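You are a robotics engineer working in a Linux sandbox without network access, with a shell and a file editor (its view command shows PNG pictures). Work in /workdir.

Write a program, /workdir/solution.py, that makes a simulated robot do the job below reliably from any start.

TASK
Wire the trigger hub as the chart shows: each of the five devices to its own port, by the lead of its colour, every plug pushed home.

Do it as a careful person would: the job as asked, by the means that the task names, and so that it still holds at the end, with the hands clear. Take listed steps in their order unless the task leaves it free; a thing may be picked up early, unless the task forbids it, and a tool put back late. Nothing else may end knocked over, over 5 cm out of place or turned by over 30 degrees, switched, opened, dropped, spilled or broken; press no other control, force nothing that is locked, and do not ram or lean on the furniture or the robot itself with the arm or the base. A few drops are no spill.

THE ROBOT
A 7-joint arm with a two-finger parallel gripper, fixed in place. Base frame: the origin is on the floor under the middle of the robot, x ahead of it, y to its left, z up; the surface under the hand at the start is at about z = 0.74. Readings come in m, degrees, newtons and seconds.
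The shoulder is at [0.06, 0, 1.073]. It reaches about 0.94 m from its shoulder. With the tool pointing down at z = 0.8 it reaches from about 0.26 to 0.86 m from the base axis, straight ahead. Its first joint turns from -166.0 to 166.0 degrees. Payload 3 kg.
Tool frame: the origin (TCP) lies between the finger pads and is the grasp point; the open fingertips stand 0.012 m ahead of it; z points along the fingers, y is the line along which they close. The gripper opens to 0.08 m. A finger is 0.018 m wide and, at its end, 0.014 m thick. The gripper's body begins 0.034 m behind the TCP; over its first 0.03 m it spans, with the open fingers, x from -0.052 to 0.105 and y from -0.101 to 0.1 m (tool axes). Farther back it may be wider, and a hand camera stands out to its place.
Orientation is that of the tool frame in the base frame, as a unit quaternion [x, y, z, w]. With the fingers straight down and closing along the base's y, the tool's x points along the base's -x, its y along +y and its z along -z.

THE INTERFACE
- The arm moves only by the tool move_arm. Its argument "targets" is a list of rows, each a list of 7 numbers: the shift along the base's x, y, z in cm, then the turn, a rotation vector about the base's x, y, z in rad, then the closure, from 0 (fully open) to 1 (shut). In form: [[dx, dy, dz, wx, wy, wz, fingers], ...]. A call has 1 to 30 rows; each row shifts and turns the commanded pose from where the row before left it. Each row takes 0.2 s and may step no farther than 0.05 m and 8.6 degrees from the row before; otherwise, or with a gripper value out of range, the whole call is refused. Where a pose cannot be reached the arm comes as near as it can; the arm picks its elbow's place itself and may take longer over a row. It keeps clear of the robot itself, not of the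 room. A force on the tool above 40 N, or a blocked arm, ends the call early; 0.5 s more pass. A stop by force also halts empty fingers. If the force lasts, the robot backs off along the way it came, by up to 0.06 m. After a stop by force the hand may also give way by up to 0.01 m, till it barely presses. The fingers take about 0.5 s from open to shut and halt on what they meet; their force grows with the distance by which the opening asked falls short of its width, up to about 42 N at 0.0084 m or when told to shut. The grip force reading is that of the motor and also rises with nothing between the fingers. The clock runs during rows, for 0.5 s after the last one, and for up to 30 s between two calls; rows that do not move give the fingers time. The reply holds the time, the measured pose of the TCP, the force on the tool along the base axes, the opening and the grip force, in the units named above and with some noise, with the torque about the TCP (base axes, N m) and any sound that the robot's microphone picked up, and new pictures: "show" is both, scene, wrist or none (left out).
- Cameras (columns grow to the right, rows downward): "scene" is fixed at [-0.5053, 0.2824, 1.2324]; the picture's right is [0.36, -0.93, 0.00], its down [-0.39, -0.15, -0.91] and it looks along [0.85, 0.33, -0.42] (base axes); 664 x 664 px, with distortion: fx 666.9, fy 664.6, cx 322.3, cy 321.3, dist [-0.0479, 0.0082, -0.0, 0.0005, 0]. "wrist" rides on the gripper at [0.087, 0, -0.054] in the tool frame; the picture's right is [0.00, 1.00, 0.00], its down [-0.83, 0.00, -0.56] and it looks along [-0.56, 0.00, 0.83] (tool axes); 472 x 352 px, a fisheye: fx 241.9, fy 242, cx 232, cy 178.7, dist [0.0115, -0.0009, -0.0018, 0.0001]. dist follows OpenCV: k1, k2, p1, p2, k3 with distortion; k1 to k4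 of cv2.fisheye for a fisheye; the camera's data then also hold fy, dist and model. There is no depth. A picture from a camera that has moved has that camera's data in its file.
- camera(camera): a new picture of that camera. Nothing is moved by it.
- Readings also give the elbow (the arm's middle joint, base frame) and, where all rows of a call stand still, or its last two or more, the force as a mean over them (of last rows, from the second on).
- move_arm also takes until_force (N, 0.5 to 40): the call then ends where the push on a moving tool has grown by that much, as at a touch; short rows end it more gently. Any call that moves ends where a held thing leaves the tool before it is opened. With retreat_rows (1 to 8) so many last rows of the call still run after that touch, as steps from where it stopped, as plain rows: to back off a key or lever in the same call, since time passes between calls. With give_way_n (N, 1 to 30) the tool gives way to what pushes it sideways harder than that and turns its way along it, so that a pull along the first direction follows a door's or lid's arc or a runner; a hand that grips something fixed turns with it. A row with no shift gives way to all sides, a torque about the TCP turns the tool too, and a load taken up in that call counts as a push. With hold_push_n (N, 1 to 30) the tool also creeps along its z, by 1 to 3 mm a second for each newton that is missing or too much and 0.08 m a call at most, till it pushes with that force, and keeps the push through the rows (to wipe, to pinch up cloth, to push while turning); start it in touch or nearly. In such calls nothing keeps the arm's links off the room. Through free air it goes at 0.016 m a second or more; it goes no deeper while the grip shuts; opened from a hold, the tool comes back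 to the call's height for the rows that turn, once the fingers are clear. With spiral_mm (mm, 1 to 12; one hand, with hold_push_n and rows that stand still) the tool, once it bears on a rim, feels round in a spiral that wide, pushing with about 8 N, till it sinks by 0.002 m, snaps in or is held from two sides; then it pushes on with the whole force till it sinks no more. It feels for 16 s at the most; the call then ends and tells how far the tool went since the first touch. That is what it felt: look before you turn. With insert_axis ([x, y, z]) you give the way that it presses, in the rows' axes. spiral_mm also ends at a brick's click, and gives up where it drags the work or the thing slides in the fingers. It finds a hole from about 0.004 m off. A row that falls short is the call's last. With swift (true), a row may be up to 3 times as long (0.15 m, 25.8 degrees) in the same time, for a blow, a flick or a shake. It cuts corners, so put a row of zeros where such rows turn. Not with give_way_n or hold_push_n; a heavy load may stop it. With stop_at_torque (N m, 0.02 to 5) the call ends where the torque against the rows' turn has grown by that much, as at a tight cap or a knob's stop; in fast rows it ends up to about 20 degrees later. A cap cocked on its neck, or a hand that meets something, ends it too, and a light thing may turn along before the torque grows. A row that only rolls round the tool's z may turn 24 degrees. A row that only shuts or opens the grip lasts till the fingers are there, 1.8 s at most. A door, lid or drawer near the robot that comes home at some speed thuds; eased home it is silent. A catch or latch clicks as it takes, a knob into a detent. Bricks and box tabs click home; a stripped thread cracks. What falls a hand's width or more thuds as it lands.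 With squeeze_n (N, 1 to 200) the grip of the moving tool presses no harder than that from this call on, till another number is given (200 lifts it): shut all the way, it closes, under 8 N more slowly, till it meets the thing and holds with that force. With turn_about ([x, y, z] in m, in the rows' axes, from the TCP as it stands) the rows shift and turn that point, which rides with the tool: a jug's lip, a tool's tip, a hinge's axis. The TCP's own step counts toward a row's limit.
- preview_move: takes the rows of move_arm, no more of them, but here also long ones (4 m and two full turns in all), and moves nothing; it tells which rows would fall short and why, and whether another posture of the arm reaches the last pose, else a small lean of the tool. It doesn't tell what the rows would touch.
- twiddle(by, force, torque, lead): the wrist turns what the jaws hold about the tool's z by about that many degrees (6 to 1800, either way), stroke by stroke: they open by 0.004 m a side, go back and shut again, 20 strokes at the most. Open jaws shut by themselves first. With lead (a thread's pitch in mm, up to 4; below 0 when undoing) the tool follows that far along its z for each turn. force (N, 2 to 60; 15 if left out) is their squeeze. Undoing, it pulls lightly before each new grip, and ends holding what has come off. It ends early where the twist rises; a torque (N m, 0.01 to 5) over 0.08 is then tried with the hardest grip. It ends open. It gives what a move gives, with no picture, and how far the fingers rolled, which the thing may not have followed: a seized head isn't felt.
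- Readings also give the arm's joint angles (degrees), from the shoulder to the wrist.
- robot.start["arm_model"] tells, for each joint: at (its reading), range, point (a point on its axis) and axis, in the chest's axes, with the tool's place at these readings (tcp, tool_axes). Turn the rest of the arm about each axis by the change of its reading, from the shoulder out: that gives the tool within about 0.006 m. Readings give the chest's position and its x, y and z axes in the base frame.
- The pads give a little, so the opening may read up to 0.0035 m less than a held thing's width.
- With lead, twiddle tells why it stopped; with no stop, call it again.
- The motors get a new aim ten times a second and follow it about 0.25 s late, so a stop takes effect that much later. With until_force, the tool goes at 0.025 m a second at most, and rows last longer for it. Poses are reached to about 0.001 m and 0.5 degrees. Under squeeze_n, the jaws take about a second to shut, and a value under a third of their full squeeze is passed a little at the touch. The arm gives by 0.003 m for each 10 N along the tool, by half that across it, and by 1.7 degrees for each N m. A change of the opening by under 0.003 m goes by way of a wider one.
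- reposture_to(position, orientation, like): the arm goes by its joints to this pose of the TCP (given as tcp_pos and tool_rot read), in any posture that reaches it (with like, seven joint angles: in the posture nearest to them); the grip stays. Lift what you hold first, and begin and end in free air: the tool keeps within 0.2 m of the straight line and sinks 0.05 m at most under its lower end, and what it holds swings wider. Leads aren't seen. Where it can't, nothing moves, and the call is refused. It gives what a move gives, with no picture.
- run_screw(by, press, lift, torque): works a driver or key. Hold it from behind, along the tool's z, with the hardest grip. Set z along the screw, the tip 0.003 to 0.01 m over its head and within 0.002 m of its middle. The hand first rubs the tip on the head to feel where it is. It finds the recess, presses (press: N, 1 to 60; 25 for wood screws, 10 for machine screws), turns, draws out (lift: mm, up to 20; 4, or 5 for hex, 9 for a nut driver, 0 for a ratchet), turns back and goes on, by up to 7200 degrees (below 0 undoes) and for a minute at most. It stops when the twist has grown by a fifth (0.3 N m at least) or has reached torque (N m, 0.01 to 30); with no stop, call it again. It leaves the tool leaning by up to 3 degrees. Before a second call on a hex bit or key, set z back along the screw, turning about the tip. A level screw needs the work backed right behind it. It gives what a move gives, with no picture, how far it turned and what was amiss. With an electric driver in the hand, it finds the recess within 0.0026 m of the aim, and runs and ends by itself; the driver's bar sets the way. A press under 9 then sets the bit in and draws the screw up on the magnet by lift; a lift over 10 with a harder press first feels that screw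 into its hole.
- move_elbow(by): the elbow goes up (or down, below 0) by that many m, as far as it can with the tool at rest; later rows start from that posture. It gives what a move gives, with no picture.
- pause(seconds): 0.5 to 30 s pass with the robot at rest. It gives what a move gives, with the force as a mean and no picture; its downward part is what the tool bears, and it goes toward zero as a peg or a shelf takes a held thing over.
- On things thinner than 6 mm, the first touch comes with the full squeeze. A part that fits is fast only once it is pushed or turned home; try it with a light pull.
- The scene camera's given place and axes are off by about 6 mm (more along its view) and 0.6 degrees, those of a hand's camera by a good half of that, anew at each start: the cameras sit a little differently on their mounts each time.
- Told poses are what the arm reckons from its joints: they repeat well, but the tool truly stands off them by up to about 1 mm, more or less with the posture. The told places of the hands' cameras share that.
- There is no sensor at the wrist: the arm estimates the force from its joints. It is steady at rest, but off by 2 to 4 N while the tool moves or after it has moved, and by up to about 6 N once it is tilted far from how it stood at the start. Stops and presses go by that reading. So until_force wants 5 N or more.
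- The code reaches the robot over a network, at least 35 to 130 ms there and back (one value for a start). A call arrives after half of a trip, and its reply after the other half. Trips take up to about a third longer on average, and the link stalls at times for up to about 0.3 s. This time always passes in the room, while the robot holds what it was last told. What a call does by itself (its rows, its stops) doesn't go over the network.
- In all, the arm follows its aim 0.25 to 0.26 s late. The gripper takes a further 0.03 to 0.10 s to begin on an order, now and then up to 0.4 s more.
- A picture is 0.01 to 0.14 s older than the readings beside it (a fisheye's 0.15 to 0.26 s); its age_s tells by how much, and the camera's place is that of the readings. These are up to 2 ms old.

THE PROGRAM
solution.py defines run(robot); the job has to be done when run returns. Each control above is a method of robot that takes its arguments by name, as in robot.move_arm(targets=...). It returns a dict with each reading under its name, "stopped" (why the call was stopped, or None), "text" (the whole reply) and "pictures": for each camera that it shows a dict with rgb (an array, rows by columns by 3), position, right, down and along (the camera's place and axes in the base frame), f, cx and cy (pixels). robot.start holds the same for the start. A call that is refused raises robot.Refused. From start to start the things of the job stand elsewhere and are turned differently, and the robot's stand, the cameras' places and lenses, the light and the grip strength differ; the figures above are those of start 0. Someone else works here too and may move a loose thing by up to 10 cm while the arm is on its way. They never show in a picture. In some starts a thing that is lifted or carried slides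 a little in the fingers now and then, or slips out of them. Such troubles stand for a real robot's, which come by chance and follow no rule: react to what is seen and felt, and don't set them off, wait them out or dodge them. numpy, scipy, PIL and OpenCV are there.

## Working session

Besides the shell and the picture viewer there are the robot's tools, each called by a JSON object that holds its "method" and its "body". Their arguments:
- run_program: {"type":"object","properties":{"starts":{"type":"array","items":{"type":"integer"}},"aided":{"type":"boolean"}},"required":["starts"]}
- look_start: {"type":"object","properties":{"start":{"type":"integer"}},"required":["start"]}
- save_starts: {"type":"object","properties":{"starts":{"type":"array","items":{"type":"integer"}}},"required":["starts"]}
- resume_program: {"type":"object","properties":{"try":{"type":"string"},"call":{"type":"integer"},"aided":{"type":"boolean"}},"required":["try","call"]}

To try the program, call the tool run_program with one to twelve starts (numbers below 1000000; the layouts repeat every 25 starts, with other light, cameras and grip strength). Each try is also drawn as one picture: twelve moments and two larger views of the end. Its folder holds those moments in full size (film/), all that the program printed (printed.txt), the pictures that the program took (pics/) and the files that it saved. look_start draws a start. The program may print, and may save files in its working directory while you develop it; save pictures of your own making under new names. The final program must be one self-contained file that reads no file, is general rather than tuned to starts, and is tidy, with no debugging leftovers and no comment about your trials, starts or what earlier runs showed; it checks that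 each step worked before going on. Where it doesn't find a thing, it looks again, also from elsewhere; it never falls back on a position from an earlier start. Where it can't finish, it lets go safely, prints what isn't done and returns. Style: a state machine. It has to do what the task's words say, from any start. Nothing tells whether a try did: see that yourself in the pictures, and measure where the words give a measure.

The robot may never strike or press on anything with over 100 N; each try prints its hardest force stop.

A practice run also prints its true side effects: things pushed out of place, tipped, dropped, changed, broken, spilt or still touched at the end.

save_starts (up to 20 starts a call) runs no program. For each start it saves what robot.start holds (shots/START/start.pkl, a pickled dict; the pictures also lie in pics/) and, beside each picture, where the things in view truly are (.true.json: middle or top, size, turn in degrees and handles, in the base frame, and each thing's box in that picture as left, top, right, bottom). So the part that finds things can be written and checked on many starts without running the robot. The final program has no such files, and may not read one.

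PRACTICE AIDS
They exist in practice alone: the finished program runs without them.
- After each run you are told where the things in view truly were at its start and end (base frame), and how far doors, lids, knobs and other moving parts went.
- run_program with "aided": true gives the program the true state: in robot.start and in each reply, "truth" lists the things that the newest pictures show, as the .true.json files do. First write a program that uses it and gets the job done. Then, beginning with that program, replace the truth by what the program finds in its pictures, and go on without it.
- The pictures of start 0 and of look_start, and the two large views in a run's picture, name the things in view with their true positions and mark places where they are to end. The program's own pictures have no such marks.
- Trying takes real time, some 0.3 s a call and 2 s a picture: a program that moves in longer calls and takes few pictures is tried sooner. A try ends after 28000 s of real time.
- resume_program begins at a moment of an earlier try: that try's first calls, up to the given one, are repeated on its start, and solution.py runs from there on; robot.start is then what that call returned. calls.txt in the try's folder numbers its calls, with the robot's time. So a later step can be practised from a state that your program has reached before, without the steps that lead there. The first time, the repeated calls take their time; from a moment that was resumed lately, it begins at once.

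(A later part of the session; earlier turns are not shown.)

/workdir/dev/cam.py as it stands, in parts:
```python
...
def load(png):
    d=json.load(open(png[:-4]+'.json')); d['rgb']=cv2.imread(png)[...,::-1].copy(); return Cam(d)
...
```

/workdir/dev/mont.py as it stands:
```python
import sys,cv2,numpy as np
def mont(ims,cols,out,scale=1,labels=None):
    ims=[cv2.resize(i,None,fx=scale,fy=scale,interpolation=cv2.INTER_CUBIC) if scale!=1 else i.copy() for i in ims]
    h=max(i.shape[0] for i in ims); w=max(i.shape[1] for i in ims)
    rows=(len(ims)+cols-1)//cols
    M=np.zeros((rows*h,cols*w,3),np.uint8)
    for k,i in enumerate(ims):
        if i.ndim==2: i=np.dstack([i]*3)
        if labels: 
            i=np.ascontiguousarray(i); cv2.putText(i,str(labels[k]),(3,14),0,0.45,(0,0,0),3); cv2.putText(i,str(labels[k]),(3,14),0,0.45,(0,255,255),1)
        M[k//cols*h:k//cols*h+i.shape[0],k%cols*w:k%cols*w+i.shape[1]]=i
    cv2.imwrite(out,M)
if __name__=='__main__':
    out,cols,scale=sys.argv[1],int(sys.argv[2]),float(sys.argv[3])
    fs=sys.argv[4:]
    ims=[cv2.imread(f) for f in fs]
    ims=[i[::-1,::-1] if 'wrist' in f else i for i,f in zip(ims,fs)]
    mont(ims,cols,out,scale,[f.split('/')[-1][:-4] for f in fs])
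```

```bash
cd /workdir; cat dev/e1.py; echo; cat dev/base.py; ls runs/006_start0 runs/006_start0/pics shots/0 shots/0/pics; python3 - <<'E'
import json
d=json.load(open('/workdir/shots/0/pics/000_scene.true.json'))
print(json.dumps(d)[:5000])
E
```

```text
TIP=dict(red=.009,green=.009,yellow=.013,blue=.012,purple=.008)
def plugs(l,c): 
    return sorted([t for t in l['truth'] if t['name']==c+' plug'],key=lambda t:t['centre'][1])
def short(t): return (t['centre'],t['yaw'],t['tilt'],t['foot_top_z'])
def extra(l): return [x for x in l['text'].split('\n') if x.split(':')[0] not in ('time_s','tcp_pos','tool_rot','force','wrist_torque','grip_width','gripper_force','joint angles','elbow','chest position','chest axes','joints allow a turn about the tool\'s z of','stops so far')]
TH=25
def wire(a,c,t,y,dz=0,dy=0):
    hd=t['yaw']+90; hd=(hd+180)%360-180
    h=np.array([np.cos(np.radians(hd)),np.sin(np.radians(hd)),0])
    front=np.array(t['centre'])+(0.0195-TIP[c]/2)*h
    p=front-0.021*h
    a.go([a.p[0],a.p[1],max(a.p[2],0.86)])
    a.go([p[0],p[1],0.86],frame(hd,TH),g=0.68)
    a.go([p[0],p[1],0.785],hold=1,show='wrist')
    a.go([p[0],p[1],0.76],hold=1)
    a.go([p[0],p[1],0.7555],step=0.001,hold=1,show='wrist')
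    l=a.go(g=1.0,hold=3,show='both',tag='grip'); print([short(x) for x in plugs(l,c)])
    l=a.go([p[0],p[1],0.80],hold=1,step=0.02,show='both',tag='lift'); print([short(x) for x in plugs(l,c)])
    x0=0.681-0.021-TIP[c]
    z=0.779+dz; y+=dy
    a.go([x0-0.06,y,0.81],frame(0,TH),step=0.02)
    l=a.go([x0-0.02,y,z],hold=2,step=0.02,show='both',tag='pre'); print([short(x) for x in plugs(l,c)])
    l=a.go([x0-0.003,y,z],hold=2,step=0.01,show='wrist',tag='near')
    for k in range(-1,int(TIP[c]*1000)+7,2):
        l=a.go([x0+k*0.001,y,z],hold=2,step=0.001,tag='in%d'%k); print('    ',extra(l))
        if l['force'][0]<-18: break
    l=a.go(hold=1,show='both'); print([short(x) for x in plugs(l,c)])
    a.go(a.p-[0.002,0,0],hold=2)
    a.go(g=0.72,hold=2)
    l=a.go(a.p+[-0.015,0,0.04],show='both',hold=1); print([short(x) for x in plugs(l,c)])
    l=a.go([0.56,y,0.95],frame(0,-20),show='both',hold=1)
    return l
def run(robot):
    a=Arm(robot)
    g=plugs(robot.start,'green'); r=plugs(robot.start,'red')
    l=wire(a,'green',g[0],-0.3796)
    l=wire(a,'green',plugs(l,'green')[1],-0.2183)

import numpy as np
from scipy.spatial.transform import Rotation as Rot
def frame(yaw, pitch=0.0, roll=0.0):
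    return (Rot.from_euler('z',yaw,degrees=True)*Rot.from_euler('x',roll,degrees=True)*Rot.from_euler('y',-pitch,degrees=True)).as_matrix()@np.diag([-1.,1,-1])
class Arm:
    def __init__(s,robot):
        s.r=robot; s.last=robot.start; s.sync(); s.g=0.0
    def sync(s):
        s.p=np.array(s.last['tcp_pos']); s.R=Rot.from_quat(s.last['tool_rot']).as_matrix()
    def go(s,p=None,R=None,g=None,step=0.04,show=None,hold=0,tag='',**kw):
        p=s.p if p is None else np.array(p,float); R=s.R if R is None else R; g=s.g if g is None else g
        d=p-s.p; w=Rot.from_matrix(R@s.R.T).as_rotvec()
        n=max(1,int(np.ceil(max(np.linalg.norm(d)/step,np.linalg.norm(w)/0.14))))
        rows=[[*(d/n*100),*(w/n),g]]*n+[[0,0,0,0,0,0,g]]*hold
        rows=[[float(x) for x in r] for r in rows]
        while rows:
            k=dict(kw)
            if show and len(rows)<=30: k['show']=show
            s.last=s.r.move_arm(targets=rows[:30],**k); rows=rows[30:]
            if s.last['stopped']: break
        s.p,s.R,s.g=p,R,g
        l=s.last
        print('go',tag,np.array(l['tcp_pos']),'err',((np.array(l['tcp_pos'])-p)*1000).round(1),np.degrees(Rot.from_matrix(Rot.from_quat(l['tool_rot']).as_matrix()@R.T).as_rotvec()).round(1),l['stopped'],l['force'],l['grip_width'],l['gripper_force'],l['time_s'], [x for x in l['text'].split('\n') if 'sound' in x or 'hear' in x])
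        if l['stopped'] or 'hold_push_n' in kw: s.sync()
        return l
runs/006_start0:
calls.txt
film
film.png
pics
printed.txt
solution.py

runs/006_start0/pics:
000_scene.json
000_scene.png
000_wrist.json
000_wrist.png
003_wrist.json
003_wrist.png
005_wrist.json
005_wrist.png
008_wrist.json
008_wrist.png
010_wrist.json
010_wrist.png
013_wrist.json
013_wrist.png
015_wrist.json
015_wrist.png
019_wrist.json
019_wrist.png
021_wrist.json
021_wrist.png
024_wrist.json
024_wrist.png
026_wrist.json
026_wrist.png
028_wrist.json
028_wrist.png
031_wrist.json
031_wrist.png
033_wrist.json
033_wrist.png
035_wrist.json
035_wrist.png
038_wrist.json
038_wrist.png
040_wrist.json
040_wrist.png

shots/0:
pics
start.pkl

shots/0/pics:
000_scene.json
000_scene.png
000_scene.true.json
000_wrist.json
000_wrist.png
000_wrist.true.json
{"time_s": 0.0, "things": [{"name": "blue lead", "centre": [0.148, 0.669, 0.743], "corners": [[-0.043, 0.683, 0.746], [0.339, 0.654, 0.746], [0.339, 0.654, 0.746], [-0.043, 0.683, 0.746]], "top_z": 0.746, "box": [130, 351, 294, 497]}, {"name": "blue plug", "centre": [-0.066, 0.685, 0.746], "size": [0.017, 0.013, 0.051], "yaw": 85.0, "tilt": 90, "foot_top_z": [0.74, 0.753], "box": [94, 495, 133, 529]}, {"name": "blue plug", "centre": [0.363, 0.653, 0.746], "size": [0.017, 0.013, 0.051], "yaw": -93.0, "tilt": 90, "foot_top_z": [0.74, 0.753], "box": [291, 337, 310, 353]}, {"name": "red lead", "centre": [0.297, 0.616, 0.745], "corners": [[0.105, 0.617, 0.746], [0.105, 0.617, 0.746], [0.489, 0.63, 0.746], [0.489, 0.63, 0.746]], "top_z": 0.748, "box": [247, 316, 341, 438]}, {"name": "red plug", "centre": [0.083, 0.617, 0.746], "size": [0.013, 0.013, 0.048], "yaw": -92.0, "tilt": 90, "foot_top_z": [0.738, 0.755], "box": [227, 435, 249, 460]}, {"name": "red plug", "centre":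 [0.511, 0.632, 0.746], "size": [0.013, 0.013, 0.048], "yaw": 95.0, "tilt": 90, "foot_top_z": [0.738, 0.755], "box": [338, 305, 349, 319]}, {"name": "yellow lead", "centre": [0.231, 0.68, 0.743], "corners": [[0.04, 0.704, 0.746], [0.422, 0.667, 0.746], [0.422, 0.667, 0.746], [0.04, 0.704, 0.746]], "top_z": 0.746, "box": [157, 328, 306, 451]}, {"name": "yellow plug", "centre": [0.446, 0.665, 0.746], "size": [0.013, 0.013, 0.052], "yaw": -93.0, "tilt": 90, "foot_top_z": [0.739, 0.754], "box": [304, 316, 319, 331]}, {"name": "yellow plug", "centre": [0.017, 0.709, 0.746], "size": [0.013, 0.013, 0.052], "yaw": 79.0, "tilt": 90, "foot_top_z": [0.739, 0.754], "box": [125, 448, 159, 473]}, {"name": "green lead", "centre": [0.344, 0.506, 0.743], "corners": [[0.152, 0.517, 0.746], [0.535, 0.495, 0.746], [0.535, 0.495, 0.746], [0.152, 0.517, 0.746]], "top_z": 0.746, "box": [335, 318, 424, 434]}, {"name": "green plug", "centre": [0.557, 0.494, 0.746], "size": [0.013, 0.013, 0.048], "yaw": -93.0, "tilt": 90, "foot_top_z": [0.739, 0.754], "box": [421, 308, 432, 320]}, {"name": "green plug", "centre": [0.13, 0.519, 0.746], "size": [0.013, 0.013, 0.048], "yaw": 87.0, "tilt": 90, "foot_top_z": [0.739, 0.754], "box": [318, 433, 338, 456]}, {"name": "purple lead", "centre": [0.19, 0.576, 0.743], "corners": [[0.0, 0.562, 0.746], [0.0, 0.562, 0.746], [0.382, 0.587, 0.746], [0.382, 0.587, 0.746]], "top_z": 0.746, "box": [247, 347, 344, 501]}, {"name": "purple plug", "centre": [0.403, 0.59, 0.746], "size": [0.017, 0.013, 0.047], "yaw": -84.0, "tilt": 90, "foot_top_z": [0.74, 0.753], "box": [339, 334, 353, 349]}, {"name": "purple plug", "centre": [-0.022, 0.563, 0.746], "size": [0.017, 0.013, 0.047], "yaw": 89.0, "tilt": 90, "foot_top_z": [0.74, 0.753], "box": [221, 498, 250, 531]}]}
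```

```bash
cd /workdir; python3 dev/mont.py tmp/m.png 3 1.3 runs/006_start0/pics/00[0-9]_wrist.png; ls runs/006_start0/pics
```

```text
000_scene.json
000_scene.png
000_wrist.json
000_wrist.png
003_wrist.json
003_wrist.png
005_wrist.json
005_wrist.png
008_wrist.json
008_wrist.png
010_wrist.json
010_wrist.png
013_wrist.json
013_wrist.png
015_wrist.json
015_wrist.png
019_wrist.json
019_wrist.png
021_wrist.json
021_wrist.png
024_wrist.json
024_wrist.png
026_wrist.json
026_wrist.png
028_wrist.json
028_wrist.png
031_wrist.json
031_wrist.png
033_wrist.json
033_wrist.png
035_wrist.json
035_wrist.png
038_wrist.json
038_wrist.png
040_wrist.json
040_wrist.png
```

```bash
cd /workdir; python3 dev/mont.py tmp/m.png 2 1.8 runs/006_start0/pics/013_wrist.png runs/006_start0/pics/015_wrist.png runs/006_start7/pics/013_wrist.png runs/006_start7/pics/015_wrist.png; ls runs/006_start7/pics | tr '\n' ' '; python3 - <<'E'
import json
d=json.load(open('/workdir/shots/0/pics/000_scene.true.json'))
print(d.keys()); print([t['name'] for t in d['things']])
E
```

```text
000_scene.json 000_scene.png 000_wrist.json 000_wrist.png 003_wrist.json 003_wrist.png 005_wrist.json 005_wrist.png 008_wrist.json 008_wrist.png 011_wrist.json 011_wrist.png 013_wrist.json 013_wrist.png 016_wrist.json 016_wrist.png 019_wrist.json 019_wrist.png 022_wrist.json 022_wrist.png 024_wrist.json 024_wrist.png 026_wrist.json 026_wrist.png 029_wrist.json 029_wrist.png 031_wrist.json 031_wrist.png 034_wrist.json 034_wrist.png 036_wrist.json 036_wrist.png 038_wrist.json 038_wrist.png 041_wrist.json 041_wrist.png dict_keys(['time_s', 'things'])
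['blue lead', 'blue plug', 'blue plug', 'red lead', 'red plug', 'red plug', 'yellow lead', 'yellow plug', 'yellow plug', 'green lead', 'green plug', 'green plug', 'purple lead', 'purple plug', 'purple plug'][ WARN:0@0.020] global loadsave.cpp:275 findDecoder imread_('runs/006_start7/pics/015_wrist.png'): can't open/read file: check file path/integrity
Traceback (most recent call last):
  File "/workdir/dev/mont.py", line 17, in <module>
    ims=[i[::-1,::-1] if 'wrist' in f else i for i,f in zip(ims,fs)]
         ~^^^^^^^^^^^
TypeError: 'NoneType' object is not subscriptable
```

View /workdir/tmp/m.png

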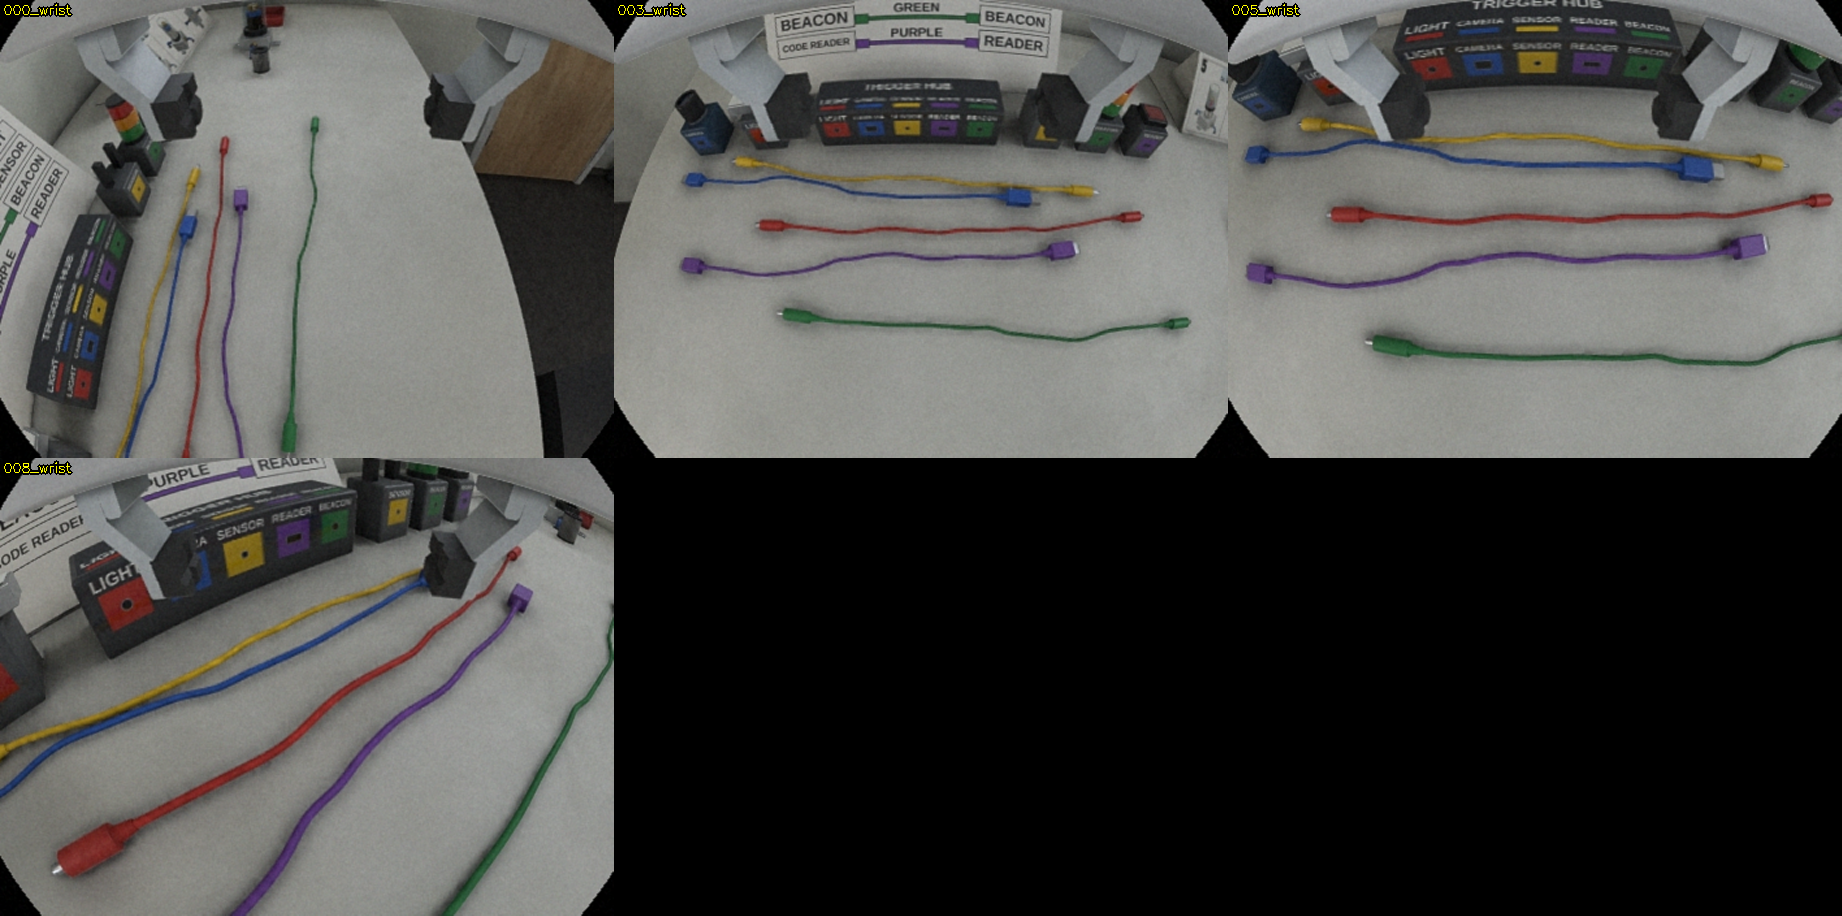

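```bash
cd /workdir; F=""; for r in 0 1 7 8; do F="$F $(ls runs/006_start$r/pics/*_wrist.png | sed -n '2p;6p;7p')"; done; echo $F; python3 dev/mont.py tmp/m.png 3 1.35 $F
```

```text
runs/006_start0/pics/003_wrist.png runs/006_start0/pics/013_wrist.png runs/006_start0/pics/015_wrist.png runs/006_start1/pics/003_wrist.png runs/006_start1/pics/013_wrist.png runs/006_start1/pics/016_wrist.png runs/006_start7/pics/003_wrist.png runs/006_start7/pics/013_wrist.png runs/006_start7/pics/016_wrist.png runs/006_start8/pics/003_wrist.png runs/006_start8/pics/013_wrist.png runs/006_start8/pics/015_wrist.png
```

View /workdir/tmp/m.png

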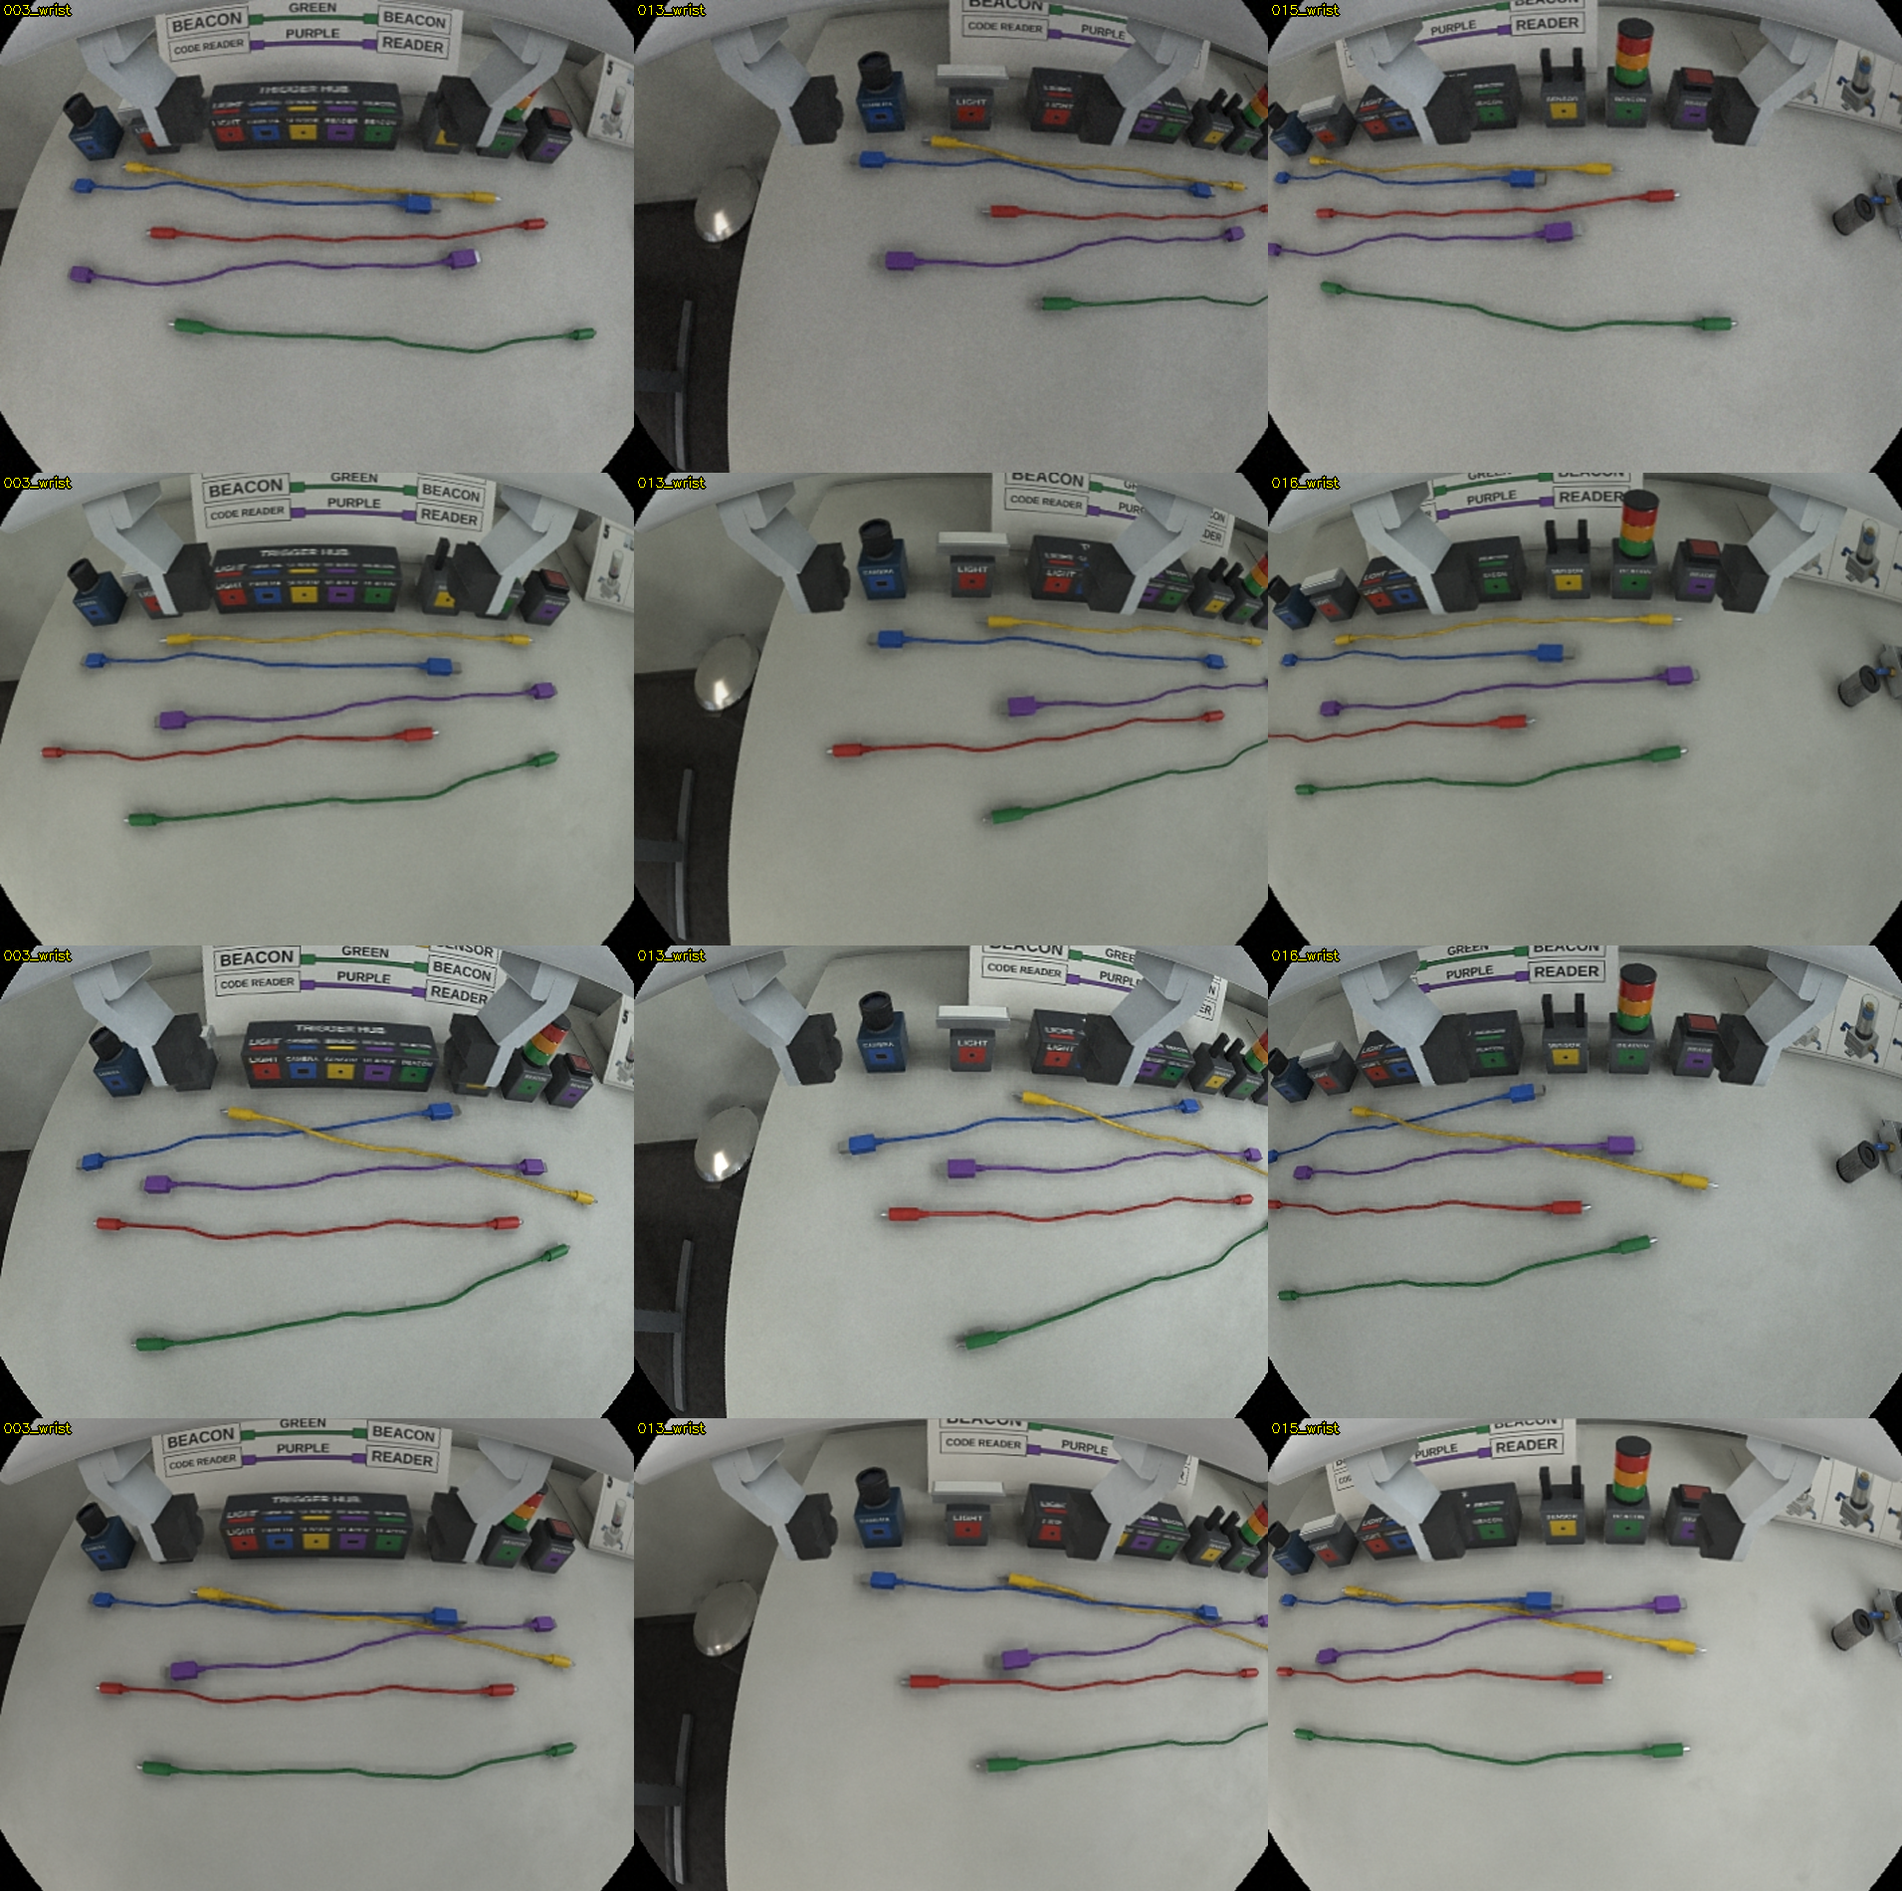

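```bash
cd /workdir; for r in runs/00[2345]_start1; do echo $r; ls $r/pics/*.png | xargs -n1 basename | tr '\n' ' '; echo; done; head -c 1500 runs/005_start1/calls.txt
```

```text
runs/002_start1
000_scene.png 000_wrist.png 
runs/003_start1
000_scene.png 000_wrist.png 001_wrist.png 002_wrist.png 003_wrist.png 005_wrist.png 006_wrist.png 007_wrist.png 008_wrist.png 010_wrist.png 011_wrist.png 012_wrist.png 013_wrist.png 015_scene.png 015_wrist.png 016_scene.png 016_wrist.png 017_wrist.png 018_wrist.png 019_wrist.png 020_scene.png 020_wrist.png 021_scene.png 021_wrist.png 022_scene.png 022_wrist.png 
runs/004_start1
000_scene.png 000_wrist.png 001_wrist.png 002_wrist.png 003_wrist.png 005_wrist.png 006_wrist.png 007_wrist.png 009_wrist.png 010_wrist.png 011_wrist.png 012_wrist.png 013_wrist.png 015_wrist.png 019_scene.png 019_wrist.png 022_scene.png 022_wrist.png 025_scene.png 025_wrist.png 069_wrist.png 070_wrist.png 072_wrist.png 073_wrist.png 
runs/005_start1
000_scene.png 000_wrist.png 003_wrist.png 006_wrist.png 007_scene.png 007_wrist.png 008_scene.png 008_wrist.png 010_scene.png 010_wrist.png 011_wrist.png 023_scene.png 023_wrist.png 026_scene.png 026_wrist.png 027_scene.png 027_wrist.png 030_wrist.png 033_wrist.png 034_scene.png 034_wrist.png 035_scene.png 035_wrist.png 037_scene.png 037_wrist.png 038_wrist.png 050_scene.png 050_wrist.png 053_scene.png 053_wrist.png 054_scene.png 054_wrist.png 
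1 0.8 s move_arm
2 4.3 s move_arm
3 5.4 s move_arm
4 6.4 s move_arm
5 8.2 s move_arm
6 9.7 s move_arm
7 11.1 s move_arm
8 13.9 s move_arm
9 15.4 s move_arm
10 16.8 s move_arm
11 18.4 s move_arm
12 19.9 s move_arm
13 21.5 s move_arm
14 23.1 s move_arm
15 24.6 s move_arm
16 26.2 s move_arm
17 27.7 s move_arm
18 29.3 s move_arm
19 30.9 s move_arm
20 31.8 s move_arm
21 33.0 s move_arm
22 34.8 s move_arm
23 35.9 s move_arm
24 37.9 s move_arm
25 38.7 s move_arm
26 42.1 s move_arm
27 43.3 s move_arm
28 44.3 s move_arm
29 46.0 s move_arm
30 47.6 s move_arm
31 49.0 s move_arm
32 52.3 s move_arm
33 53.9 s move_arm
34 55.2 s move_arm
35 56.8 s move_arm
36 58.4 s move_arm
37 59.9 s move_arm
38 61.5 s move_arm
39 63.0 s move_arm
40 64.6 s move_arm
41 66.1 s move_arm
42 67.7 s move_arm
43 69.2 s move_arm
44 70.2 s move_arm
45 71.4 s move_arm
46 73.0 s move_arm
47 74.1 s move_arm
48 76.1 s move_arm
```

```bash
cd /workdir; P=runs/005_start1/pics; python3 dev/mont.py tmp/m.png 3 1.35 $P/003_wrist.png $P/006_wrist.png $P/007_wrist.png $P/008_wrist.png $P/010_wrist.png $P/011_wrist.png $P/023_wrist.png $P/026_wrist.png $P/027_wrist.png $P/037_wrist.png $P/053_wrist.png $P/054_wrist.png
```

```text
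(no output)
```

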